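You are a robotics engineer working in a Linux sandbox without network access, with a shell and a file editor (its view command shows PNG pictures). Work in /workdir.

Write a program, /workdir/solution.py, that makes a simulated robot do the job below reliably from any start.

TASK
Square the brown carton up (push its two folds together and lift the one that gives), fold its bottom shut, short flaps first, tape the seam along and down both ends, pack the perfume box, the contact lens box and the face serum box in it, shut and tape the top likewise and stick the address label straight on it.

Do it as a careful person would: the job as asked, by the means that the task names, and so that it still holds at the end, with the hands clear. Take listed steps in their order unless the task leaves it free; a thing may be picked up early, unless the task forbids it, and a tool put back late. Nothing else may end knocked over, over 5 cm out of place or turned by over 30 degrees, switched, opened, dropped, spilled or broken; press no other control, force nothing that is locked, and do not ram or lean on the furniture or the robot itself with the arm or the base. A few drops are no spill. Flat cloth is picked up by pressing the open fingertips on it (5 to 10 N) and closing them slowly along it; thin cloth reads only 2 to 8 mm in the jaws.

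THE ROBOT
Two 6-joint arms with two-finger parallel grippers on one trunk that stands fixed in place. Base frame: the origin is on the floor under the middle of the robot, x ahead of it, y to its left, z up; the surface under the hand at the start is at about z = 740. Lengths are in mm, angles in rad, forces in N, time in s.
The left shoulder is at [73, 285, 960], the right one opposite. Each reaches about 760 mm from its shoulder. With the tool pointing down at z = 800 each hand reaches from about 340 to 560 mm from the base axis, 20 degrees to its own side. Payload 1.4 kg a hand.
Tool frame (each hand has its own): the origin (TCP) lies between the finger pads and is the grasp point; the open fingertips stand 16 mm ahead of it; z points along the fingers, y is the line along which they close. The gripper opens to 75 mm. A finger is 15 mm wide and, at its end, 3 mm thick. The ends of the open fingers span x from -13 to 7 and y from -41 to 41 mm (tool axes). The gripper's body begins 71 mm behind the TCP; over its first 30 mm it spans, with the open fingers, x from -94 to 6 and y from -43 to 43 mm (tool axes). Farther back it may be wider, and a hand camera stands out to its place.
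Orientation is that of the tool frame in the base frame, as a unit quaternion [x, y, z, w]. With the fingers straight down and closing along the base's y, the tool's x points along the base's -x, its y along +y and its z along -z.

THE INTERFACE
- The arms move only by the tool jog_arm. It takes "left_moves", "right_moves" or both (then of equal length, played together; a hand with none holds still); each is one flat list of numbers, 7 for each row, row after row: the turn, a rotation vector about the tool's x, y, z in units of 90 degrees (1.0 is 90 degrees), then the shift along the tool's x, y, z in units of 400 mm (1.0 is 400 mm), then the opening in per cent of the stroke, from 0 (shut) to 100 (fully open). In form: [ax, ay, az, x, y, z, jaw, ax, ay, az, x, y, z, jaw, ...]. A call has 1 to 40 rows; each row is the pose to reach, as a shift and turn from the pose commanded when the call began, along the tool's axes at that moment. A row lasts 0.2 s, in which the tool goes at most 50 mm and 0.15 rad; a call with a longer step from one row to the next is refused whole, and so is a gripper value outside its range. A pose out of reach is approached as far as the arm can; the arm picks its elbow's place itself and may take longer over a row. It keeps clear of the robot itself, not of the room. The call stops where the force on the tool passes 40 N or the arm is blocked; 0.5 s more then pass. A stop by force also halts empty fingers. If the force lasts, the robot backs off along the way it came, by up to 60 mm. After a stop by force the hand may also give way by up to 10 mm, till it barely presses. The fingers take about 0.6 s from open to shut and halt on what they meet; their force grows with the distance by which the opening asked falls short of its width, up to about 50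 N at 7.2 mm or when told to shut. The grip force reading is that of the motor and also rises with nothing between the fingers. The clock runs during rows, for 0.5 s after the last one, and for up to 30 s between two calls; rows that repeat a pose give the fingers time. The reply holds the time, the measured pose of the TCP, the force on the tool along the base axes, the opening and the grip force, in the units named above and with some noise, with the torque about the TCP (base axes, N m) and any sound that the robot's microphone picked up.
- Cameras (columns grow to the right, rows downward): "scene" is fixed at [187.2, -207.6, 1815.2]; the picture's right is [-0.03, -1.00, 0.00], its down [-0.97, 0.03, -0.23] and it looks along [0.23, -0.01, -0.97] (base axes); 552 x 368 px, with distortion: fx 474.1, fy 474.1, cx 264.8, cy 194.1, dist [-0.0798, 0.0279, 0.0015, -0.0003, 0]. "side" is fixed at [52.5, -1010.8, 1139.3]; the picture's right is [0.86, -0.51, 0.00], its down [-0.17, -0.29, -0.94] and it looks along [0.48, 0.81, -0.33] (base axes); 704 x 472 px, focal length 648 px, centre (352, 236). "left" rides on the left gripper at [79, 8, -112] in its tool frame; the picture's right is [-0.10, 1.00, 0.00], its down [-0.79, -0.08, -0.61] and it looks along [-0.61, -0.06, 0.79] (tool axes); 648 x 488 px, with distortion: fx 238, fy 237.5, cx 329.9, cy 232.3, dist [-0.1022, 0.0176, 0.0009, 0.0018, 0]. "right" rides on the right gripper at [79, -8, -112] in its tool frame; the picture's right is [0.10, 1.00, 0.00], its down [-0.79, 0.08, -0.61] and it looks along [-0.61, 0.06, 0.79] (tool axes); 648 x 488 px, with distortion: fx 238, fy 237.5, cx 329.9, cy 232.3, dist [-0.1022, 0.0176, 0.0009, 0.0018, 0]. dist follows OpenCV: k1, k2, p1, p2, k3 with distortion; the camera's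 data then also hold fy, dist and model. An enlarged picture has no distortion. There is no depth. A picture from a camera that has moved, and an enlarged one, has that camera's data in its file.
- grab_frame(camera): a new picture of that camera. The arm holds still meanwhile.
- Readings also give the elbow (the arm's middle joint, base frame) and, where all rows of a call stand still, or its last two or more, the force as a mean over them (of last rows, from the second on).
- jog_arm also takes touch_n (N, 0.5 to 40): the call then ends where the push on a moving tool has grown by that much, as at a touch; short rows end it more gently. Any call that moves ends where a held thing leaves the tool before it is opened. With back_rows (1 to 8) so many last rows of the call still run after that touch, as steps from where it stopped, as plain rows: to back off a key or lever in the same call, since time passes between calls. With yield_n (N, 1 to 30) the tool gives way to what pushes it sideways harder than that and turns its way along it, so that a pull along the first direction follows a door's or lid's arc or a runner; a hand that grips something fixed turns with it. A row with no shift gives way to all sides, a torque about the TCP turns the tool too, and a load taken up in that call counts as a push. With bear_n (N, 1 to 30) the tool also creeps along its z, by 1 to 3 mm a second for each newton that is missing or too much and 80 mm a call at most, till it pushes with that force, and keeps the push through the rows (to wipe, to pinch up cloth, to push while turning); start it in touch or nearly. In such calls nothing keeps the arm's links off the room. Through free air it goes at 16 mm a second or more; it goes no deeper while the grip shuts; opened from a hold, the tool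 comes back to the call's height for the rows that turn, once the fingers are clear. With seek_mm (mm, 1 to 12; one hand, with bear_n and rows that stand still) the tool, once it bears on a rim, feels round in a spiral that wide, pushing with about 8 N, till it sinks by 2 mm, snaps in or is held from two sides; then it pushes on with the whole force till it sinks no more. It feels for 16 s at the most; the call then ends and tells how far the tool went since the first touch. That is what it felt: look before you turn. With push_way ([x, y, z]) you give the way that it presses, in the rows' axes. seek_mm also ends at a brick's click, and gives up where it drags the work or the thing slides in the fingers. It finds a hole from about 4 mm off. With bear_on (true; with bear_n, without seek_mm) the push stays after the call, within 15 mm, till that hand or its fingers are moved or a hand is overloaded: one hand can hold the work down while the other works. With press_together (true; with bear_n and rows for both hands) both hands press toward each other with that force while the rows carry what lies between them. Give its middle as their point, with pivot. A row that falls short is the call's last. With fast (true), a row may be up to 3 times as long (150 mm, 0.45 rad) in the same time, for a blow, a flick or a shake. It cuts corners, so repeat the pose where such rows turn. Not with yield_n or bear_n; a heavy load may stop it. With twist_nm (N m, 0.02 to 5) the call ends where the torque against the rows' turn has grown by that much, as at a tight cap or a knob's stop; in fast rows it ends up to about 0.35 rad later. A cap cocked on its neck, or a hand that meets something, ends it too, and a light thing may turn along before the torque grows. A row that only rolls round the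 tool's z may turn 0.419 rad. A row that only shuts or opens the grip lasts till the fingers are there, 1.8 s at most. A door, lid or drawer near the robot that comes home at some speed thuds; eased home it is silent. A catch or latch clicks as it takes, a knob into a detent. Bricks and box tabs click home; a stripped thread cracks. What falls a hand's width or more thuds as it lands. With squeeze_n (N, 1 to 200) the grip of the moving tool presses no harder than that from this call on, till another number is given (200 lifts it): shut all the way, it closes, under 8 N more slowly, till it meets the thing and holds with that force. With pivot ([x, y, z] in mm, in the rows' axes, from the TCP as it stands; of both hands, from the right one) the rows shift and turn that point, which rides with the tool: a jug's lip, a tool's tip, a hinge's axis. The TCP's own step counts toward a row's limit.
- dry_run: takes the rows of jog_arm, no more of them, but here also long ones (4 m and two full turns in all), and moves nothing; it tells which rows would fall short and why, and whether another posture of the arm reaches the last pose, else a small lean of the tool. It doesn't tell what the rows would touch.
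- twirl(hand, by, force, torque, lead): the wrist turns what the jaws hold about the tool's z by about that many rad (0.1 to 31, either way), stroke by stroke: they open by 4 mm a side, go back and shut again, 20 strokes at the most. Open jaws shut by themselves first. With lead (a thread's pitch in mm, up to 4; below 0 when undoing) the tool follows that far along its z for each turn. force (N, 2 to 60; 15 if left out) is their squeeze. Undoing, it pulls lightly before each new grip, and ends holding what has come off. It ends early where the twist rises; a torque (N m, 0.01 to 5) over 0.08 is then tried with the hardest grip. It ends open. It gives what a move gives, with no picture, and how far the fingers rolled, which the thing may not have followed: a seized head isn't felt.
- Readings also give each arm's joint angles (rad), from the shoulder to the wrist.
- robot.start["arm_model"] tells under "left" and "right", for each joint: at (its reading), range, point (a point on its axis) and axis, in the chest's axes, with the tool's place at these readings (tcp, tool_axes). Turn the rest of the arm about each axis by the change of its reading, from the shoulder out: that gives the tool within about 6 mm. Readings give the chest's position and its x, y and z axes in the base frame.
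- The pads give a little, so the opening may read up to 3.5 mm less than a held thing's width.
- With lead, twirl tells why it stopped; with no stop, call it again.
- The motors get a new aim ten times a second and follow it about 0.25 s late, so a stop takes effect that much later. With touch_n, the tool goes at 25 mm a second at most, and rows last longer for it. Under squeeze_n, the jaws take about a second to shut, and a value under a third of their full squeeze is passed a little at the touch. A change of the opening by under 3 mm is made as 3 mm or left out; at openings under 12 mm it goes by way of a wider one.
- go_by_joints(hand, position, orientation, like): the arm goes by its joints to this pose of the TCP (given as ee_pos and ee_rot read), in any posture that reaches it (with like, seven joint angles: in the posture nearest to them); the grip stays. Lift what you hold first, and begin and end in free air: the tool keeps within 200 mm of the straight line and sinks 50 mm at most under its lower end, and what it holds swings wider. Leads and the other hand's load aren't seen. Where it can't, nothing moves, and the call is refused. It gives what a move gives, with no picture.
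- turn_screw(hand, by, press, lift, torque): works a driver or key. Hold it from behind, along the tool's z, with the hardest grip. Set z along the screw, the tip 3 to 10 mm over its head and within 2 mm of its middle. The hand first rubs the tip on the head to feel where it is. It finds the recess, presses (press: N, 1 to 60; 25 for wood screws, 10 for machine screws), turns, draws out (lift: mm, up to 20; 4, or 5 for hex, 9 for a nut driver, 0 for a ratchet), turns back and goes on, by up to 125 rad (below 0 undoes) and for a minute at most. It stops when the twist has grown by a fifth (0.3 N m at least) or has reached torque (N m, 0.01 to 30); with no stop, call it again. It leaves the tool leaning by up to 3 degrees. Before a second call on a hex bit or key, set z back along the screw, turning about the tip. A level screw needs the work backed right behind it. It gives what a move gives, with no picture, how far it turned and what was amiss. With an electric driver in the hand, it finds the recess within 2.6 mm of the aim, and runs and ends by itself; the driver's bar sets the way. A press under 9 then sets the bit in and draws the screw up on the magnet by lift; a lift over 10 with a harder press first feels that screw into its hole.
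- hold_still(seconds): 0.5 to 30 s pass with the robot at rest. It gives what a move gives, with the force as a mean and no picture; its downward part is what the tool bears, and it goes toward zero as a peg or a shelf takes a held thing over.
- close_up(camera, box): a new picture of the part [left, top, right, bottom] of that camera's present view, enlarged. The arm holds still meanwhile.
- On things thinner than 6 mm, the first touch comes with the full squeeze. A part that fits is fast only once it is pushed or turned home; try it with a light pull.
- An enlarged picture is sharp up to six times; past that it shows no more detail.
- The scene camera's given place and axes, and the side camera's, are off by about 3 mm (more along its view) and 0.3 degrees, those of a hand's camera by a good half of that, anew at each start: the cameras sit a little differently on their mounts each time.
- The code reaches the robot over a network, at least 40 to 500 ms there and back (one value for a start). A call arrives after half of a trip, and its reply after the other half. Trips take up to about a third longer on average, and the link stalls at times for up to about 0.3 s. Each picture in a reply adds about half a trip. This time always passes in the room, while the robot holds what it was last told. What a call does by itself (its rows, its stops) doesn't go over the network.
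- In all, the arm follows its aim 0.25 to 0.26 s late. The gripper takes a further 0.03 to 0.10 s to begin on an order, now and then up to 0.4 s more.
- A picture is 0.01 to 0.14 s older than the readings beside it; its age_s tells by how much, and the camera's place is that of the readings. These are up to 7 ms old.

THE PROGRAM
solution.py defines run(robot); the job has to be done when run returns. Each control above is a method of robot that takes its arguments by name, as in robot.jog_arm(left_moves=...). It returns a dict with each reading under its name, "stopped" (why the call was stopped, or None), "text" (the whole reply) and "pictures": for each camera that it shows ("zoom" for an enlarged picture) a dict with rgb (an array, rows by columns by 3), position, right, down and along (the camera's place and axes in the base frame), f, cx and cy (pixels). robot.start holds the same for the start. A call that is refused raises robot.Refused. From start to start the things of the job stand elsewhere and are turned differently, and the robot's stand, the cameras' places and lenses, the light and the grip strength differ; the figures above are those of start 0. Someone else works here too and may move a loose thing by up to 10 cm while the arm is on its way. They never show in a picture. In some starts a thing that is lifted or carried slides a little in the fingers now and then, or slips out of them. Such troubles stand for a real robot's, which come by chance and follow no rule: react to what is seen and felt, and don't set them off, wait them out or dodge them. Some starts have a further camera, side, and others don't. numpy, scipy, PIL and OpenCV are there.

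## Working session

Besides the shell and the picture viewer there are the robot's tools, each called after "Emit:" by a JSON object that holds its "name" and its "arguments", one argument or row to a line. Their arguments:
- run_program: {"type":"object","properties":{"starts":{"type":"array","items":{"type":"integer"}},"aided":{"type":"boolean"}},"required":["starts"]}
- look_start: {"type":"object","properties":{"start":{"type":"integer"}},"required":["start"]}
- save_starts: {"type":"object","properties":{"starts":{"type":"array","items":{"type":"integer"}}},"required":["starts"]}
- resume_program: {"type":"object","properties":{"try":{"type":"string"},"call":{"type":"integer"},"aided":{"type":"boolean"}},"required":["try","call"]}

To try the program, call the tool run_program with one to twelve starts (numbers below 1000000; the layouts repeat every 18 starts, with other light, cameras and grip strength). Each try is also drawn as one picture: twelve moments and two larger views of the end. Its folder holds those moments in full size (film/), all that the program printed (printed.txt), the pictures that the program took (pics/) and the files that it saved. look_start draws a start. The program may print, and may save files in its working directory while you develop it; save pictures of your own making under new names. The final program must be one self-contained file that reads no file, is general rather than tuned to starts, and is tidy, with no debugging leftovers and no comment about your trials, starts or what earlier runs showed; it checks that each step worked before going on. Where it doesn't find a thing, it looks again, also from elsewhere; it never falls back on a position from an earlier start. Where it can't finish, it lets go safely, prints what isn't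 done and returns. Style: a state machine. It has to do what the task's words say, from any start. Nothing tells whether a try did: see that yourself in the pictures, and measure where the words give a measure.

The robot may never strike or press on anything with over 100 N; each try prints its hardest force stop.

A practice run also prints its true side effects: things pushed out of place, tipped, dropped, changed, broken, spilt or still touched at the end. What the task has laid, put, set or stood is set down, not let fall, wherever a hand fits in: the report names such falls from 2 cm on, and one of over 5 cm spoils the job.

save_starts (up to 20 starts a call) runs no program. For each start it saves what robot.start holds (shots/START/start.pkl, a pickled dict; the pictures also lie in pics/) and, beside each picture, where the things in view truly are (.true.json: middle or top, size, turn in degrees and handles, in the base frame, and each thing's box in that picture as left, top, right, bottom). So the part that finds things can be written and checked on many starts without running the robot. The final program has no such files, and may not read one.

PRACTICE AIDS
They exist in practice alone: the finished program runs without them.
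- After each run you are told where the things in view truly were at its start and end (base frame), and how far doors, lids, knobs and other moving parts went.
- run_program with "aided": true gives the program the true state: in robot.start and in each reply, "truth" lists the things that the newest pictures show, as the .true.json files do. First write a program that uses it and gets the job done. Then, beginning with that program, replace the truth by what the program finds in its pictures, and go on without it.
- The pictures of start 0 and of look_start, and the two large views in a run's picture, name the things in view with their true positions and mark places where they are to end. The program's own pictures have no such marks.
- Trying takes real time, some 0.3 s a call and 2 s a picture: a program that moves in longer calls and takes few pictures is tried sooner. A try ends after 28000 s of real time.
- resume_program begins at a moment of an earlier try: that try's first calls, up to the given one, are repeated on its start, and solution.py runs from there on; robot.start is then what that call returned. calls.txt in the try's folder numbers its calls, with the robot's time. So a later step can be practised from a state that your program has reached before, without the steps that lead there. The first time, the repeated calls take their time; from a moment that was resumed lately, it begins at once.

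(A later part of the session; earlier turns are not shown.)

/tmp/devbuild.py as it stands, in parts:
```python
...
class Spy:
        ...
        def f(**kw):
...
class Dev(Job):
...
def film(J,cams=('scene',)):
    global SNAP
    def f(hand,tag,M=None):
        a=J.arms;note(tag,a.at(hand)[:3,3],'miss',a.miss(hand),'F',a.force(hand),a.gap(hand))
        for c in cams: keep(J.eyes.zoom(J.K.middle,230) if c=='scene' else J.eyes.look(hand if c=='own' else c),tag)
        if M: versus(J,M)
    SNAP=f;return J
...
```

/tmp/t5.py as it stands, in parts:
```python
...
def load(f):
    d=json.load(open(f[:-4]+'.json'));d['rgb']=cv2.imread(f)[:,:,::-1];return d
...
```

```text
truly, parts that move: brown carton left bottom flap turns from 90 (shut) to 0 (open) degrees: 0 at the start, 0 to 140.6 on the way, 89.7 at the end; brown carton front bottom flap turns from 90 (shut) to 0 (open) degrees: 0 at the start, -24.6 to 90.3 on the way, 90 at the end; brown carton back bottom flap turns from 90 (shut) to 0 (open) degrees: 0 at the start, -21 to 90.3 on the way, 90 at the end; brown carton left wall turns from 90 (shut) to 0 (open) degrees: 2 at the start, 2 to 135 on the way, 88.9 at the end; brown carton right bottom flap turns from 90 (shut) to 0 (open) degrees: -0 at the start, -0 to 143.9 on the way, 89.7 at the end; brown carton back wall turns from 90 (shut) to 0 (open) degrees: 178 at the start, 45 to 178 on the way, 91.1 at the end; brown carton right wall turns from 90 (shut) to 0 (open) degrees: 2 at the start, 2 to 135 on the way, 88.9 at the end; brown carton left top flap turns from 90 (shut) to 0 (open) degrees: 0 at the start, -0.2 to 140.4 on the way, 89.9 at the end
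The carton is packed, taped and labelled.

start 9069: the program ran to its end; ended at 1623 s after 915 calls; force stops 0; side effects: none; picture: runs/126_start9069/film.png
truly, at the start (base frame, mm): brown carton middle [387.0, -120.0, 742.0], turned -83.0 degrees; perfume box middle [371.0, 71.0, 758.0], turned -76.0 degrees; brown carton inside top [342.0, -126.0, 818.0], turned -83.0 degrees; contact lens box middle [436.0, 280.0, 753.0], turned -6.0 degrees; face serum box middle [272.0, 127.0, 757.0], turned -149.0 degrees; address label middle [519.0, 78.0, 815.0], turned -68.0 degrees; brown carton left bottom flap middle [299.0, -100.0, 748.0], turned to 0.0 degrees (shut 90.0, open 0.0); brown carton front bottom flap middle [299.0, -131.0, 742.0], turned to 0.0 degrees (shut 90.0, open 0.0); brown carton left wall middle [383.0, -90.0, 748.0], turned to 2.0 degrees (shut 90.0, open 0.0); brown carton left top flap middle [467.0, -80.0, 748.0], turned to 0.0 degrees (shut 90.0, open 0.0); brown carton back bottom flap middle [316.0, -280.0, 751.0], turned to 0.0 degrees (shut 90.0, open 0.0); brown carton front top flap middle [475.0, -110.0, 742.0], turned to 0.0 degrees (shut 90.0, open 0.0); brown carton back wall middle [405.0, -269.0, 751.0], turned to 178.0 degrees (shut 90.0, open 0.0); brown carton right bottom flap middle [324.0, -309.0, 744.0], turned to -0.0 degrees (shut 90.0, open 0.0); brown carton right wall middle [408.0, -299.0, 744.0], turned to 2.0 degrees (shut 90.0, open 0.0); label feeder middle [550.0, 91.0, 777.0], turned -68.0 degrees
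truly, at the end (base frame, mm): brown carton middle [425.0, -240.0, 792.0], turned -75.0 degrees; perfume box middle [358.0, -263.0, 765.0], turned 107.0 degrees; brown carton inside top [351.0, -261.0, 748.0], turned -75.0 degrees; contact lens box middle [302.0, -280.0, 760.0], turned 105.0 degrees; face serum box middle [406.0, -247.0, 764.0], turned 105.0 degrees; address label middle [305.0, -268.0, 846.0], turned -164.0 degrees; red tape gun middle [408.0, -515.0, 769.0], turned 7.0 degrees; brown carton right wall middle [380.0, -364.0, 792.0], turned to 89.7 degrees (shut 90.0, open 0.0); brown carton right top flap middle [369.0, -327.0, 839.0], turned to 89.9 degrees (shut 90.0, open 0.0); brown carton back wall middle [277.0, -282.0, 792.0], turned to 90.3 degrees (shut 90.0, open 0.0); brown carton back top flap middle [314.0, -272.0, 843.0], turned to 90.2 degrees (shut 90.0, open 0.0); brown carton right bottom flap middle [369.0, -327.0, 745.0], turned to 89.7 degrees (shut 90.0, open 0.0); brown carton back bottom flap middle [314.0, -272.0, 742.0], turned to 90.0 degrees (shut 90.0, open 0.0); brown carton front top flap middle [388.0, -250.0, 843.0], turned to 90.2 degrees (shut 90.0, open 0.0)
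truly, parts that move: brown carton left bottom flap turns from 90 (shut) to 0 (open) degrees: 0 at the start, 0 to 139.1 on the way, 89.7 at the end; brown carton front bottom flap turns from 90 (shut) to 0 (open) degrees: 0 at the start, -24 to 90.3 on the way, 90 at the end; brown carton left wall turns from 90 (shut) to 0 (open) degrees: 2 at the start, 2 to 135 on the way, 89.7 at the end; brown carton left top flap turns from 90 (shut) to 0 (open) degrees: 0 at the start, 0 to 141.2 on the way, 89.9 at the end; brown carton back bottom flap turns from 90 (shut) to 0 (open) degrees: 0 at the start, -26.8 to 90.3 on the way, 90 at the end; brown carton front top flap turns from 90 (shut) to 0 (open) degrees: 0 at the start, -29.8 to 90.3 on the way, 90.2 at the end; brown carton back wall turns from 90 (shut) to 0 (open) degrees: 178 at the start, 45 to 178 on the way, 90.3 at the end; brown carton right bottom flap turns from 90 (shut) to 0 (open) degrees: -0 at the start, -0 to 143.1 on the way, 89.7 at the end
check_tape: stopped in row 27 (right hand): the held thing left the tool
The carton is packed, taped and labelled.

start 9070: the program ran to its end; ended at 1726 s after 910 calls; force stops 0; side effects: none; picture: runs/126_start9070/film.png
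truly, at the start (base frame, mm): brown carton middle [394.0, -113.0, 742.0], turned -83.0 degrees; perfume box middle [370.0, 84.0, 758.0], turned 8.0 degrees; brown carton inside top [350.0, -119.0, 818.0], turned -83.0 degrees; contact lens box middle [348.0, 194.0, 753.0], turned -10.0 degrees; face serum box middle [486.0, 309.0, 757.0], turned -114.0 degrees; address label middle [542.0, 134.0, 815.0], turned -70.0 degrees; brown carton left bottom flap middle [306.0, -94.0, 748.0], turned to 0.0 degrees (shut 90.0, open 0.0); brown carton front bottom flap middle [306.0, -124.0, 742.0], turned to 0.0 degrees (shut 90.0, open 0.0); brown carton left wall middle [390.0, -83.0, 748.0], turned to 2.0 degrees (shut 90.0, open 0.0); brown carton back bottom flap middle [324.0, -273.0, 751.0], turned to 0.0 degrees (shut 90.0, open 0.0); brown carton back wall middle [412.0, -262.0, 751.0], turned to 178.0 degrees (shut 90.0, open 0.0); brown carton right bottom flap middle [332.0, -302.0, 744.0], turned to -0.0 degrees (shut 90.0, open 0.0); brown carton left top flap middle [475.0, -73.0, 748.0], turned to 0.0 degrees (shut 90.0, open 0.0); brown carton front top flap middle [482.0, -102.0, 742.0], turned to 0.0 degrees (shut 90.0, open 0.0); brown carton right wall middle [416.0, -292.0, 744.0], turned to 2.0 degrees (shut 90.0, open 0.0); brown carton back top flap middle [500.0, -251.0, 751.0], turned to 0.0 degrees (shut 90.0, open 0.0)
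truly, at the end (base frame, mm): brown carton middle [429.0, -92.0, 792.0], turned -53.0 degrees; perfume box middle [380.0, -141.0, 765.0], turned 128.0 degrees; brown carton inside top [368.0, -139.0, 748.0], turned -53.0 degrees; contact lens box middle [330.0, -175.0, 760.0], turned 128.0 degrees; face serum box middle [420.0, -112.0, 764.0], turned 128.0 degrees; address label middle [343.0, -170.0, 845.0], turned -142.0 degrees; red tape gun middle [463.0, -452.0, 769.0], turned 30.0 degrees
truly, parts that move: brown carton left bottom flap turns from 90 (shut) to 0 (open) degrees: 0 at the start, 0 to 141.9 on the way, 89.7 at the end; brown carton front bottom flap turns from 90 (shut) to 0 (open) degrees: 0 at the start, -25.6 to 90.3 on the way, 90 at the end; brown carton left wall turns from 90 (shut) to 0 (open) degrees: 2 at the start, 2 to 135 on the way, 88.7 at the end; brown carton back bottom flap turns from 90 (shut) to 0 (open) degrees: 0 at the start, -15.5 to 90.3 on the way, 90 at the end; brown carton back wall turns from 90 (shut) to 0 (open) degrees: 178 at the start, 45 to 178 on the way, 91.3 at the end; brown carton right bottom flap turns from 90 (shut) to 0 (open) degrees: -0 at the start, -0 to 145.5 on the way, 89.7 at the end; brown carton left top flap turns from 90 (shut) to 0 (open) degrees: 0 at the start, -0.4 to 141.4 on the way, 89.9 at the end; brown carton front top flap turns from 90 (shut) to 0 (open) degrees: 0 at the start, -23.5 to 90.3 on the way, 90.2 at the end
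The carton is packed, taped and labelled.

start 9071: the program ran to its end; ended at 1741 s after 951 calls; force stops 0; side effects: none; picture: runs/126_start9071/film.png
truly, at the start (base frame, mm): brown carton middle [449.0, -274.0, 742.0], turned -55.0 degrees; perfume box middle [331.0, -109.0, 758.0], turned 164.0 degrees; brown carton inside top [412.0, -299.0, 818.0], turned -55.0 degrees; contact lens box middle [344.0, 150.0, 753.0], turned 179.0 degrees; face serum box middle [427.0, -47.0, 757.0], turned 95.0 degrees; address label middle [533.0, -17.0, 815.0], turned -108.0 degrees; brown carton left bottom flap middle [362.0, -298.0, 748.0], turned to 0.0 degrees (shut 90.0, open 0.0); brown carton front bottom flap middle [376.0, -325.0, 742.0], turned to 0.1 degrees (shut 90.0, open 0.0); brown carton left wall middle [432.0, -249.0, 748.0], turned to 2.0 degrees (shut 90.0, open 0.0); brown carton left top flap middle [502.0, -201.0, 748.0], turned to 0.0 degrees (shut 90.0, open 0.0); brown carton back bottom flap middle [462.0, -448.0, 751.0], turned to 0.0 degrees (shut 90.0, open 0.0); brown carton front top flap middle [522.0, -223.0, 742.0], turned to 0.0 degrees (shut 90.0, open 0.0); brown carton back wall middle [535.0, -397.0, 751.0], turned to 178.0 degrees (shut 90.0, open 0.0); brown carton right bottom flap middle [482.0, -470.0, 744.0], turned to -0.0 degrees (shut 90.0, open 0.0); brown carton right wall middle [552.0, -422.0, 744.0], turned to 2.0 degrees (shut 90.0, open 0.0); brown carton back top flap middle [608.0, -347.0, 751.0], turned to -0.1 degrees (shut 90.0, open 0.0)
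truly, at the end (base frame, mm): brown carton middle [437.0, -126.0, 792.0], turned -48.0 degrees; perfume box middle [391.0, -175.0, 765.0], turned 133.0 degrees; brown carton inside top [380.0, -177.0, 748.0], turned -48.0 degrees; contact lens box middle [345.0, -216.0, 760.0], turned -47.0 degrees; face serum box middle [428.0, -143.0, 764.0], turned -48.0 degrees; address label middle [362.0, -209.0, 845.0], turned -137.0 degrees; red tape gun middle [477.0, -698.0, 769.0], turned 12.0 degrees; folded pyjama top middle [420.0, 847.0, 771.0], turned -89.0 degrees; folded pyjama top middle [412.0, 850.0, 750.0], turned -91.0 degrees
truly, parts that move: brown carton left bottom flap turns from 90 (shut) to 0 (open) degrees: 0 at the start, 0 to 138 on the way, 89.7 at the end; brown carton front bottom flap turns from 90 (shut) to 0 (open) degrees: 0.1 at the start, -24.1 to 90.3 on the way, 90 at the end; brown carton left wall turns from 90 (shut) to 0 (open) degrees: 2 at the start, 2 to 135 on the way, 88.9 at the end; brown carton left top flap turns from 90 (shut) to 0 (open) degrees: 0 at the start, -1.3 to 138.1 on the way, 89.9 at the end; brown carton back bottom flap turns from 90 (shut) to 0 (open) degrees: 0 at the start, -25.5 to 90.3 on the way, 90 at the end; brown carton front top flap turns from 90 (shut) to 0 (open) degrees: 0 at the start, -23.3 to 90.3 on the way, 90.2 at the end; brown carton back wall turns from 90 (shut) to 0 (open) degrees: 178 at the start, 45 to 178 on the way, 91.1 at the end; brown carton right bottom flap turns from 90 (shut) to 0 (open) degrees: -0 at the start, -0 to 146.5 on the way, 89.7 at the end
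The carton is packed, taped and labelled.

start 9072: the program ran to its end; ended at 1875 s after 1039 calls; force stops 0; side effects: none; picture: runs/126_start9072/film.png
truly, at the start (base frame, mm): brown carton middle [452.0, -280.0, 742.0], turned -75.0 degrees; perfume box middle [316.0, 31.0, 758.0], turned -53.0 degrees; brown carton inside top [409.0, -292.0, 818.0], turned -75.0 degrees; contact lens box middle [225.0, -165.0, 753.0], turned 95.0 degrees; face serum box middle [253.0, 154.0, 757.0], turned -68.0 degrees; address label middle [507.0, -85.0, 815.0], turned -71.0 degrees; brown carton left bottom flap middle [362.0, -274.0, 748.0], turned to 0.0 degrees (shut 90.0, open 0.0); brown carton front bottom flap middle [366.0, -304.0, 742.0], turned to 0.1 degrees (shut 90.0, open 0.0); brown carton left wall middle [444.0, -251.0, 748.0], turned to 2.0 degrees (shut 90.0, open 0.0); brown carton back bottom flap middle [405.0, -448.0, 751.0], turned to 0.0 degrees (shut 90.0, open 0.0); brown carton right bottom flap middle [417.0, -476.0, 744.0], turned to -0.0 degrees (shut 90.0, open 0.0); brown carton back wall middle [491.0, -425.0, 751.0], turned to 178.0 degrees (shut 90.0, open 0.0); brown carton left top flap middle [526.0, -229.0, 748.0], turned to 0.0 degrees (shut 90.0, open 0.0); brown carton front top flap middle [537.0, -257.0, 742.0], turned to 0.0 degrees (shut 90.0, open 0.0); label feeder middle [539.0, -74.0, 777.0], turned -71.0 degrees; brown carton back top flap middle [577.0, -402.0, 751.0], turned to -0.1 degrees (shut 90.0, open 0.0)
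truly, at the end (base frame, mm): brown carton middle [430.0, 22.0, 792.0], turned -87.0 degrees; perfume box middle [360.0, 8.0, 765.0], turned 94.0 degrees; brown carton inside top [353.0, 18.0, 748.0], turned -87.0 degrees; contact lens box middle [301.0, 5.0, 760.0], turned 93.0 degrees; face serum box middle [411.0, 8.0, 764.0], turned 93.0 degrees; address label middle [317.0, 19.0, 845.0], turned 2.0 degrees; red tape gun middle [430.0, -619.0, 769.0], turned 10.0 degrees; folded pyjama top middle [370.0, 847.0, 771.0], turned -89.0 degrees; folded pyjama top middle [362.0, 850.0, 750.0], turned -91.0 degrees
truly, parts that move: brown carton left bottom flap turns from 90 (shut) to 0 (open) degrees: 0 at the start, 0 to 138.5 on the way, 89.7 at the end; brown carton front bottom flap turns from 90 (shut) to 0 (open) degrees: 0.1 at the start, -24.4 to 90.3 on the way, 90 at the end; brown carton left wall turns from 90 (shut) to 0 (open) degrees: 2 at the start, 2 to 135 on the way, 89.4 at the end; brown carton back bottom flap turns from 90 (shut) to 0 (open) degrees: 0 at the start, -25.6 to 90.3 on the way, 90 at the end; brown carton right bottom flap turns from 90 (shut) to 0 (open) degrees: -0 at the start, -0 to 147.4 on the way, 89.7 at the end; brown carton back wall turns from 90 (shut) to 0 (open) degrees: 178 at the start, 45 to 178 on the way, 90.6 at the end; brown carton left top flap turns from 90 (shut) to 0 (open) degrees: 0 at the start, -0.6 to 137.6 on the way, 89.9 at the end; brown carton front top flap turns from 90 (shut) to 0 (open) degrees: 0 at the start, -21.7 to 90.3 on the way, 90.2 at the end
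The carton is packed, taped and labelled.

start 9073: the program ran to its end; ended at 1852 s after 982 calls; force stops 0; side effects: none; picture: runs/126_start9073/film.png
truly, at the start (base frame, mm): brown carton middle [529.0, -151.0, 742.0], turned -72.0 degrees; perfume box middle [381.0, 36.0, 758.0], turned -178.0 degrees; brown carton inside top [486.0, -165.0, 818.0], turned -72.0 degrees; contact lens box middle [420.0, 220.0, 753.0], turned 142.0 degrees; face serum box middle [490.0, 38.0, 757.0], turned 33.0 degrees; address label middle [618.0, 68.0, 815.0], turned -68.0 degrees; brown carton left bottom flap middle [439.0, -149.0, 748.0], turned to 0.0 degrees (shut 90.0, open 0.0); brown carton front bottom flap middle [444.0, -179.0, 742.0], turned to 0.0 degrees (shut 90.0, open 0.0); brown carton left wall middle [520.0, -123.0, 748.0], turned to 2.0 degrees (shut 90.0, open 0.0); brown carton back bottom flap middle [490.0, -321.0, 751.0], turned to 0.0 degrees (shut 90.0, open 0.0); brown carton right bottom flap middle [503.0, -349.0, 744.0], turned to -0.0 degrees (shut 90.0, open 0.0); brown carton back wall middle [575.0, -294.0, 751.0], turned to 178.0 degrees (shut 90.0, open 0.0); brown carton left top flap middle [601.0, -97.0, 748.0], turned to 0.0 degrees (shut 90.0, open 0.0); brown carton front top flap middle [613.0, -124.0, 742.0], turned to 0.0 degrees (shut 90.0, open 0.0); brown carton right wall middle [584.0, -323.0, 744.0], turned to 2.0 degrees (shut 90.0, open 0.0); brown carton back top flap middle [659.0, -267.0, 751.0], turned to 0.0 degrees (shut 90.0, open 0.0)
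truly, at the end (base frame, mm): brown carton middle [455.0, -148.0, 792.0], turned -86.0 degrees; perfume box middle [385.0, -162.0, 765.0], turned 94.0 degrees; brown carton inside top [378.0, -153.0, 748.0], turned -86.0 degrees; contact lens box middle [326.0, -170.0, 760.0], turned -86.0 degrees; face serum box middle [436.0, -154.0, 764.0], turned 94.0 degrees; address label middle [335.0, -164.0, 845.0], turned -176.0 degrees
truly, parts that move: brown carton left bottom flap turns from 90 (shut) to 0 (open) degrees: 0 at the start, 0 to 136.9 on the way, 89.7 at the end; brown carton front bottom flap turns from 90 (shut) to 0 (open) degrees: 0 at the start, -25.2 to 90.3 on the way, 90 at the end; brown carton left wall turns from 90 (shut) to 0 (open) degrees: 2 at the start, 2 to 135 on the way, 88.9 at the end; brown carton back bottom flap turns from 90 (shut) to 0 (open) degrees: 0 at the start, -15.9 to 90.3 on the way, 90 at the end; brown carton right bottom flap turns from 90 (shut) to 0 (open) degrees: -0 at the start, -0 to 147.5 on the way, 89.7 at the end; brown carton back wall turns from 90 (shut) to 0 (open) degrees: 178 at the start, 45 to 178 on the way, 91.1 at the end; brown carton left top flap turns from 90 (shut) to 0 (open) degrees: 0 at the start, -0.9 to 138.1 on the way, 89.9 at the end; brown carton front top flap turns from 90 (shut) to 0 (open) degrees: 0 at the start, -21.9 to 90.3 on the way, 90.2 at the end
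The carton is packed, taped and labelled.

start 9074: the program ran to its end; ended at 1746 s after 953 calls; force stops 0; side effects: none; picture: runs/126_start9074/film.png
truly, at the start (base frame, mm): brown carton middle [487.0, -170.0, 742.0], turned -74.0 degrees; perfume box middle [297.0, -29.0, 758.0], turned -116.0 degrees; brown carton inside top [445.0, -182.0, 818.0], turned -74.0 degrees; contact lens box middle [491.0, 220.0, 753.0], turned -151.0 degrees; face serum box middle [327.0, 208.0, 757.0], turned 24.0 degrees; address label middle [548.0, 67.0, 815.0], turned -116.0 degrees; brown carton left bottom flap middle [397.0, -164.0, 748.0], turned to 0.0 degrees (shut 90.0, open 0.0); brown carton front bottom flap middle [402.0, -194.0, 742.0], turned to 0.0 degrees (shut 90.0, open 0.0); brown carton left wall middle [479.0, -141.0, 748.0], turned to 2.0 degrees (shut 90.0, open 0.0); brown carton back bottom flap middle [444.0, -339.0, 751.0], turned to 0.0 degrees (shut 90.0, open 0.0); brown carton left top flap middle [561.0, -117.0, 748.0], turned to 0.0 degrees (shut 90.0, open 0.0); brown carton front top flap middle [573.0, -145.0, 742.0], turned to 0.0 degrees (shut 90.0, open 0.0); brown carton right bottom flap middle [456.0, -366.0, 744.0], turned to -0.0 degrees (shut 90.0, open 0.0); label feeder middle [578.0, 53.0, 777.0], turned -116.0 degrees; brown carton back wall middle [529.0, -314.0, 751.0], turned to 178.0 degrees (shut 90.0, open 0.0); brown carton right wall middle [537.0, -343.0, 744.0], turned to 2.0 degrees (shut 90.0, open 0.0)
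truly, at the end (base frame, mm): brown carton middle [442.0, -92.0, 792.0], turned -52.0 degrees; perfume box middle [391.0, -141.0, 765.0], turned -52.0 degrees; brown carton inside top [381.0, -139.0, 748.0], turned -52.0 degrees; contact lens box middle [342.0, -174.0, 760.0], turned -52.0 degrees; face serum box middle [431.0, -110.0, 764.0], turned 128.0 degrees; address label middle [353.0, -159.0, 845.0], turned -142.0 degrees; red tape gun middle [465.0, -549.0, 769.0], turned -8.0 degrees
truly, parts that move: brown carton left bottom flap turns from 90 (shut) to 0 (open) degrees: 0 at the start, 0 to 142.1 on the way, 89.7 at the end; brown carton front bottom flap turns from 90 (shut) to 0 (open) degrees: 0 at the start, -24.8 to 90.3 on the way, 90 at the end; brown carton left wall turns from 90 (shut) to 0 (open) degrees: 2 at the start, 2 to 135 on the way, 88.7 at the end; brown carton back bottom flap turns from 90 (shut) to 0 (open) degrees: 0 at the start, -24.5 to 90.3 on the way, 90 at the end; brown carton left top flap turns from 90 (shut) to 0 (open) degrees: 0 at the start, -1.5 to 141.2 on the way, 89.9 at the end; brown carton front top flap turns from 90 (shut) to 0 (open) degrees: 0 at the start, -28.3 to 90.3 on the way, 90.2 at the end; brown carton right bottom flap turns from 90 (shut) to 0 (open) degrees: -0 at the start, -0 to 144.9 on the way, 89.7 at the end; brown carton back wall turns from 90 (shut) to 0 (open) degrees: 178 at the start, 45 to 178 on the way, 91.3 at the end
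The carton is packed, taped and labelled.

start 9075: the program ran to its end; ended at 1666 s after 988 calls; force stops 0; side effects: none; picture: runs/126_start9075/film.png
truly, at the start (base frame, mm): brown carton middle [489.0, -87.0, 742.0], turned -63.0 degrees; perfume box middle [468.0, 170.0, 758.0], turned 47.0 degrees; brown carton inside top [449.0, -108.0, 818.0], turned -63.0 degrees; contact lens box middle [400.0, 319.0, 753.0], turned -66.0 degrees; face serum box middle [590.0, 282.0, 757.0], turned 6.0 degrees; address label middle [602.0, 121.0, 815.0], turned -67.0 degrees; brown carton left bottom flap middle [400.0, -100.0, 748.0], turned to 0.0 degrees (shut 90.0, open 0.0); brown carton front bottom flap middle [410.0, -128.0, 742.0], turned to 0.0 degrees (shut 90.0, open 0.0); brown carton left wall middle [475.0, -61.0, 748.0], turned to 2.0 degrees (shut 90.0, open 0.0); brown carton back bottom flap middle [479.0, -261.0, 751.0], turned to 0.0 degrees (shut 90.0, open 0.0); brown carton right bottom flap middle [496.0, -286.0, 744.0], turned to -0.0 degrees (shut 90.0, open 0.0); brown carton left top flap middle [550.0, -22.0, 748.0], turned to 0.0 degrees (shut 90.0, open 0.0); brown carton back wall middle [558.0, -220.0, 751.0], turned to 178.0 degrees (shut 90.0, open 0.0); brown carton front top flap middle [568.0, -47.0, 742.0], turned to 0.0 degrees (shut 90.0, open 0.0); brown carton right wall middle [572.0, -247.0, 744.0], turned to 2.0 degrees (shut 90.0, open 0.0); brown carton back top flap middle [637.0, -180.0, 751.0], turned to 0.0 degrees (shut 90.0, open 0.0)
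truly, at the end (base frame, mm): brown carton middle [475.0, -88.0, 792.0], turned -48.0 degrees; perfume box middle [426.0, -139.0, 765.0], turned -46.0 degrees; brown carton inside top [418.0, -139.0, 748.0], turned -48.0 degrees; face serum box middle [464.0, -107.0, 764.0], turned -46.0 degrees; address label middle [390.0, -164.0, 845.0], turned -137.0 degrees
truly, parts that move: brown carton left bottom flap turns from 90 (shut) to 0 (open) degrees: 0 at the start, 0 to 139.1 on the way, 89.7 at the end; brown carton front bottom flap turns from 90 (shut) to 0 (open) degrees: 0 at the start, -27 to 90.3 on the way, 90 at the end; brown carton left wall turns from 90 (shut) to 0 (open) degrees: 2 at the start, 2 to 135 on the way, 88.2 at the end; brown carton back bottom flap turns from 90 (shut) to 0 (open) degrees: 0 at the start, -15 to 90.3 on the way, 90 at the end; brown carton right bottom flap turns from 90 (shut) to 0 (open) degrees: -0 at the start, -0 to 145.9 on the way, 89.7 at the end; brown carton left top flap turns from 90 (shut) to 0 (open) degrees: 0 at the start, -0.3 to 141.8 on the way, 89.9 at the end; brown carton back wall turns from 90 (shut) to 0 (open) degrees: 178 at the start, 45 to 178 on the way, 91.8 at the end; brown carton front top flap turns from 90 (shut) to 0 (open) degrees: 0 at the start, -23.9 to 90.3 on the way, 90.2 at the end
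pack: the face serum box isn't where it was
pack: the hand has met a flap
The carton is packed, taped and labelled.

start 9076: the program ran to its end; ended at 1724 s after 968 calls; force stops 0; side effects: none; picture: runs/126_start9076/film.png
truly, at the start (base frame, mm): brown carton middle [400.0, -65.0, 742.0], turned -90.0 degrees; perfume box middle [291.0, 92.0, 758.0], turned -92.0 degrees; brown carton inside top [355.0, -65.0, 818.0], turned -90.0 degrees; contact lens box middle [376.0, 371.0, 753.0], turned 158.0 degrees; face serum box middle [350.0, 230.0, 757.0], turned 111.0 degrees; address label middle [498.0, 150.0, 815.0], turned -90.0 degrees; brown carton left bottom flap middle [315.0, -35.0, 748.0], turned to 0.0 degrees (shut 90.0, open 0.0); brown carton front bottom flap middle [311.0, -65.0, 742.0], turned to 0.0 degrees (shut 90.0, open 0.0); brown carton left wall middle [400.0, -35.0, 748.0], turned to 2.0 degrees (shut 90.0, open 0.0); label feeder middle [531.0, 150.0, 777.0], turned -90.0 degrees; brown carton back bottom flap middle [311.0, -215.0, 751.0], turned to 0.0 degrees (shut 90.0, open 0.0); brown carton right bottom flap middle [315.0, -245.0, 744.0], turned to -0.0 degrees (shut 90.0, open 0.0); brown carton back wall middle [400.0, -215.0, 751.0], turned to 178.0 degrees (shut 90.0, open 0.0); brown carton left top flap middle [485.0, -35.0, 748.0], turned to 0.0 degrees (shut 90.0, open 0.0); brown carton front top flap middle [489.0, -65.0, 742.0], turned to 0.0 degrees (shut 90.0, open 0.0); brown carton right wall middle [400.0, -245.0, 744.0], turned to 2.0 degrees (shut 90.0, open 0.0)
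truly, at the end (base frame, mm): brown carton middle [431.0, -186.0, 792.0], turned -52.0 degrees; perfume box middle [382.0, -233.0, 765.0], turned 129.0 degrees; brown carton inside top [371.0, -233.0, 748.0], turned -52.0 degrees; contact lens box middle [333.0, -270.0, 760.0], turned -52.0 degrees; face serum box middle [421.0, -204.0, 764.0], turned -52.0 degrees; address label middle [342.0, -266.0, 845.0], turned -143.0 degrees; red tape gun middle [423.0, -475.0, 769.0], turned 10.0 degrees; brown carton back wall middle [311.0, -282.0, 792.0], turned to 91.0 degrees (shut 90.0, open 0.0); brown carton back top flap middle [341.0, -259.0, 843.0], turned to 90.2 degrees (shut 90.0, open 0.0); brown carton right top flap middle [413.0, -289.0, 839.0], turned to 89.9 degrees (shut 90.0, open 0.0); brown carton right wall middle [437.0, -319.0, 792.0], turned to 89.0 degrees (shut 90.0, open 0.0); brown carton back bottom flap middle [341.0, -259.0, 742.0], turned to 90.0 degrees (shut 90.0, open 0.0)
truly, parts that move: brown carton left bottom flap turns from 90 (shut) to 0 (open) degrees: 0 at the start, 0 to 139.2 on the way, 89.7 at the end; brown carton front bottom flap turns from 90 (shut) to 0 (open) degrees: 0 at the start, -23.8 to 90.3 on the way, 90 at the end; brown carton left wall turns from 90 (shut) to 0 (open) degrees: 2 at the start, 2 to 135 on the way, 89 at the end; brown carton back bottom flap turns from 90 (shut) to 0 (open) degrees: 0 at the start, -24.9 to 90.3 on the way, 90 at the end; brown carton right bottom flap turns from 90 (shut) to 0 (open) degrees: -0 at the start, -0 to 144.7 on the way, 89.7 at the end; brown carton back wall turns from 90 (shut) to 0 (open) degrees: 178 at the start, 45 to 178 on the way, 91 at the end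; brown carton left top flap turns from 90 (shut) to 0 (open) degrees: 0 at the start, -1.5 to 140.5 on the way, 89.9 at the end; brown carton front top flap turns from 90 (shut) to 0 (open) degrees: 0 at the start, -26.1 to 90.3 on the way, 90.2 at the end
clear_table: stopped in row 6 (left hand): the held thing left the tool
The carton is packed, taped and labelled.
```

```bash
cd /workdir && cmp solution.py final_f.py && cmp solution.py runs/126_start9076/solution.py && echo same; cat verify.py; python3 verify.py 126_; ls -la /tmp/a.png /tmp/b.png; for d in runs/126_*; do echo "$d: $(cat $d/printed.txt | tr '\n' '|' | cut -c1-260)"; done
```

```text
same
"""tiles, for each try of a batch: seam and both tails of the bottom and of the top (last strip each), the last look inside, and the label"""
import glob,json,sys,cv2,numpy as np
W,H=200,150
def row(d):
    fs=[f[:-5] for f in sorted(glob.glob(d+'/pics/*.json'),key=lambda f:int(f.split('/')[-1].split('_')[0])) if '.true' not in f]
    D=[json.load(open(f+'.json')) for f in fs];cam=[f.split('_')[-1] for f in fs]
    checks=[];taped=False;inside=None
    for i,c in enumerate(cam):
        if c=='right' and D[i]['along'][2]>0.05: taped=True
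        if taped and c=='left' and i+1<len(cam) and cam[i+1]=='right' and cam[i-1]=='zoom' and D[i]['along'][2]>-0.9:
            checks.append(i);taped=False
    looks=[i for i,c in enumerate(cam) if c=='left' and checks and checks[0]<i<checks[-1] and D[i]['along'][2]<-0.8]
    def im(i,crop=1.0):
        if i is None: return np.zeros((H,W,3),np.uint8)
        p=cv2.imread(fs[i]+'.png');h,w=p.shape[:2];a,b=int(w*(1-crop)/2),int(h*(1-crop)/2)
        return cv2.resize(p[b:h-b,a:w-a],(W,H),interpolation=cv2.INTER_AREA)
    last=looks[-1] if looks else None
    bottom=[i for i in checks if last and i<last][-1:] or checks[:1];top=[i for i in checks if last and i>last][-1:]
    label=[i for i,c in enumerate(cam) if c=='zoom' and cam[i-1]=='zoom' and D[i]['f']>1.4*D[i-1]['f'] and checks and i>checks[-1]][-1:]
    t=[]
    for group in (bottom,top):
        t+=[im(group[0]-1,.6),im(group[0],.6),im(group[0]+1,.6)] if group else [im(None)]*3
        if group is bottom: t.append(im(last,.8))
    t.append(im(label[0] if label else None,.9))
    r=np.hstack(t);cv2.putText(r,d.split('start')[-1]+f' x{len(checks)}',(3,H-6),0,.55,(0,255,255),2);return r
ds=[d for run in sys.argv[1:] for d in sorted(glob.glob(f'runs/{run}*'))]
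rows=[row(d) for d in ds]
for k,name in enumerate('ab'):
    if rows[6*k:6*k+6]: cv2.imwrite(f'/tmp/{name}.png',np.vstack(rows[6*k:6*k+6]))
cv2.imwrite('/tmp/c.png',np.vstack([np.hstack([cv2.resize(r[:,-W:],(W*4//3,H*4//3)) for r in (rows+rows[:1]*12)[k:k+6]]) for k in (0,6)]))
-rw-r--r-- 1 agent agent 2092229 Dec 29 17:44 /tmp/a.png
-rw-r--r-- 1 agent agent 2064452 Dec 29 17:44 /tmp/b.png
runs/126_start9065: pack: the hand has met a flap|The carton is packed, taped and labelled.|
runs/126_start9066: The carton is packed, taped and labelled.|
runs/126_start9067: The carton is packed, taped and labelled.|
runs/126_start9068: The carton is packed, taped and labelled.|
runs/126_start9069: check_tape: stopped in row 27 (right hand): the held thing left the tool|The carton is packed, taped and labelled.|
runs/126_start9070: The carton is packed, taped and labelled.|
runs/126_start9071: The carton is packed, taped and labelled.|
runs/126_start9072: The carton is packed, taped and labelled.|
runs/126_start9073: The carton is packed, taped and labelled.|
runs/126_start9074: The carton is packed, taped and labelled.|
runs/126_start9075: pack: the face serum box isn't where it was|pack: the hand has met a flap|The carton is packed, taped and labelled.|
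runs/126_start9076: clear_table: stopped in row 6 (left hand): the held thing left the tool|The carton is packed, taped and labelled.|
```

View /tmp/a.png

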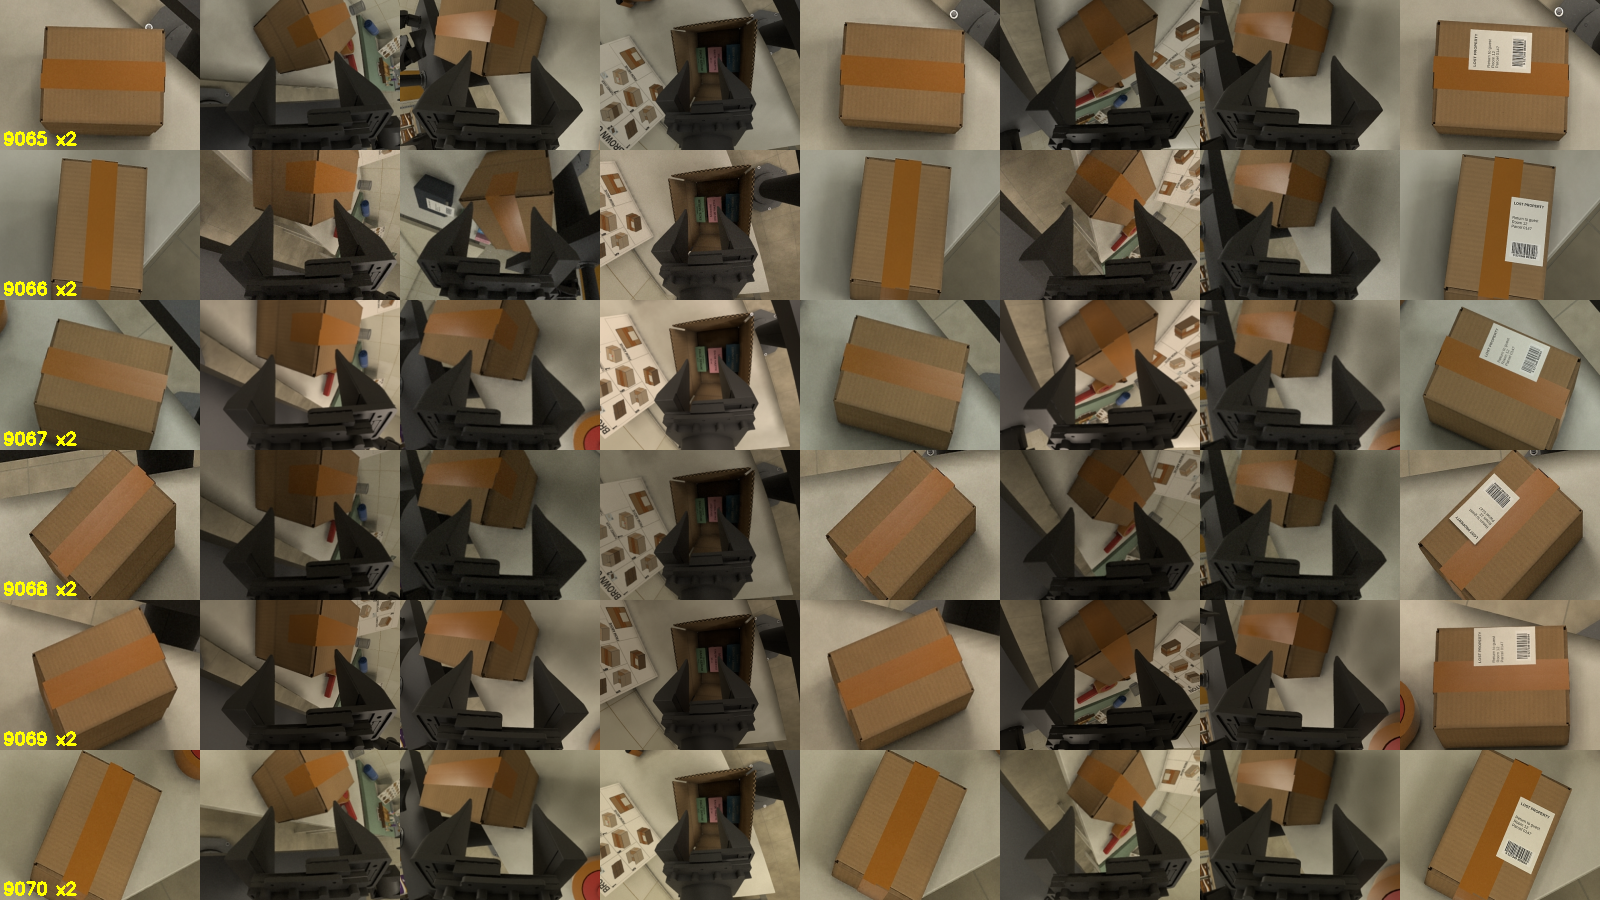

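View /tmp/b.png

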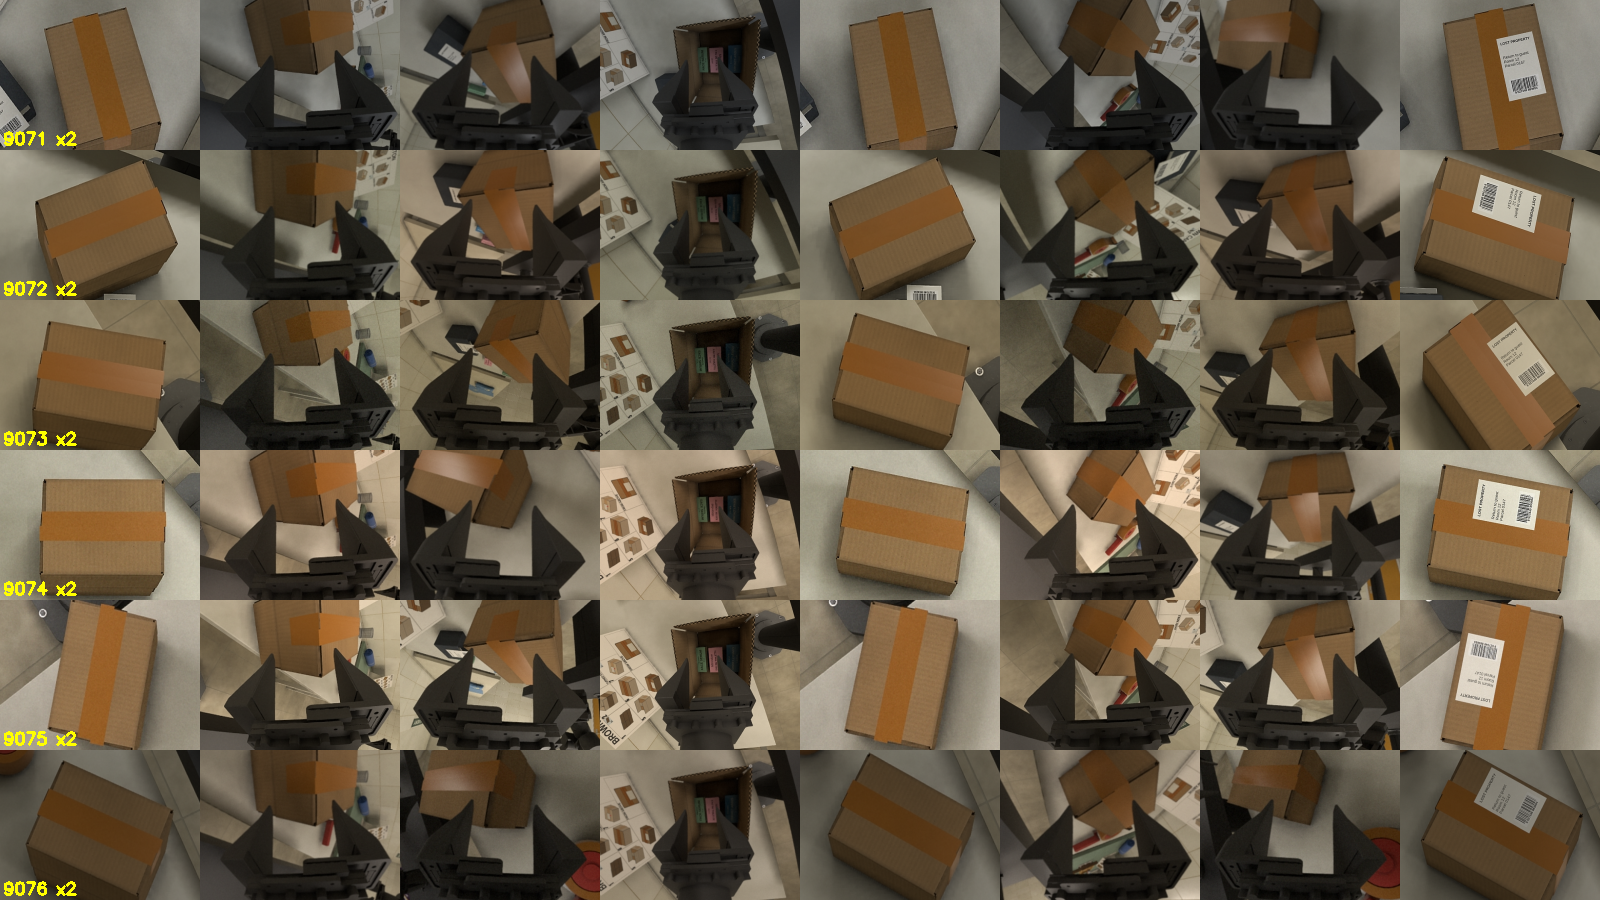

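```bash
cd /workdir && python3 - <<'EOF'
import glob,json,cv2,numpy as np
def last_inside(d):
    fs=[f[:-5] for f in sorted(glob.glob(d+'/pics/*_left.json'),key=lambda f:int(f.split('/')[-1].split('_')[0]))]
    fs=[f for f in fs if json.load(open(f+'.json'))['along'][2]<-0.8]
    return fs
b=cv2.imread('/tmp/b.png')[600:750,600:800][20:110,70:170]
b=np.clip((cv2.resize(b,(400,360),interpolation=cv2.INTER_CUBIC)/255.)**.55*255,0,255).astype(np.uint8)
ends=[cv2.resize(cv2.imread(f'runs/126_start{s}/film.png')[600:,20:620],(540,360),interpolation=cv2.INTER_AREA) for s in (9075,9073)]
cv2.imwrite('/tmp/d.png',np.hstack([b]+ends))
EOF
grep -nE "^\s*#|\"\"\"" solution.py | grep -iE "trial|start [0-9]|run [0-9]|earlier|debug|todo" ; grep -nE "^(import|from) " solution.py; sed -n 1,14p solution.py
```

```text
6:from collections import Counter, namedtuple
7:from contextlib import contextmanager, suppress
8:from functools import partial
9:from itertools import islice, product, takewhile
11:import numpy as np
12:import cv2
13:from scipy.optimize import least_squares
14:from scipy.spatial.transform import Rotation as Rot
"""Squares a flat carton up, tapes its bottom, packs three boxes in it, tapes its top and sticks the address label on.

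The state machine is Job, at the end of the file. Before it come the geometry, the finding of things in pictures,
the moving of the arms, and one section for each kind of handwork. Lengths are in mm, forces in N.
"""
from collections import Counter, namedtuple
from contextlib import contextmanager, suppress
from functools import partial
from itertools import islice, product, takewhile

import numpy as np
import cv2
from scipy.optimize import least_squares
from scipy.spatial.transform import Rotation as Rot
```

View /tmp/d.png

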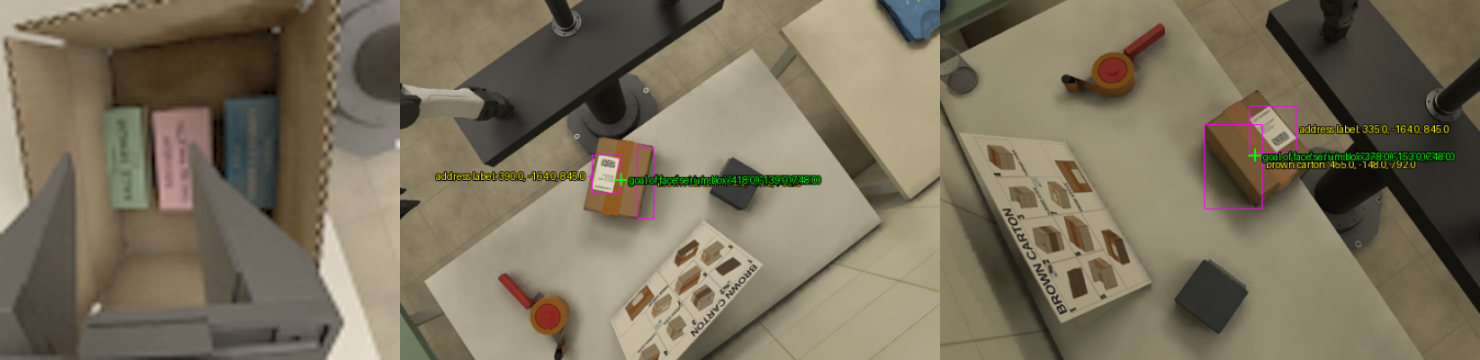

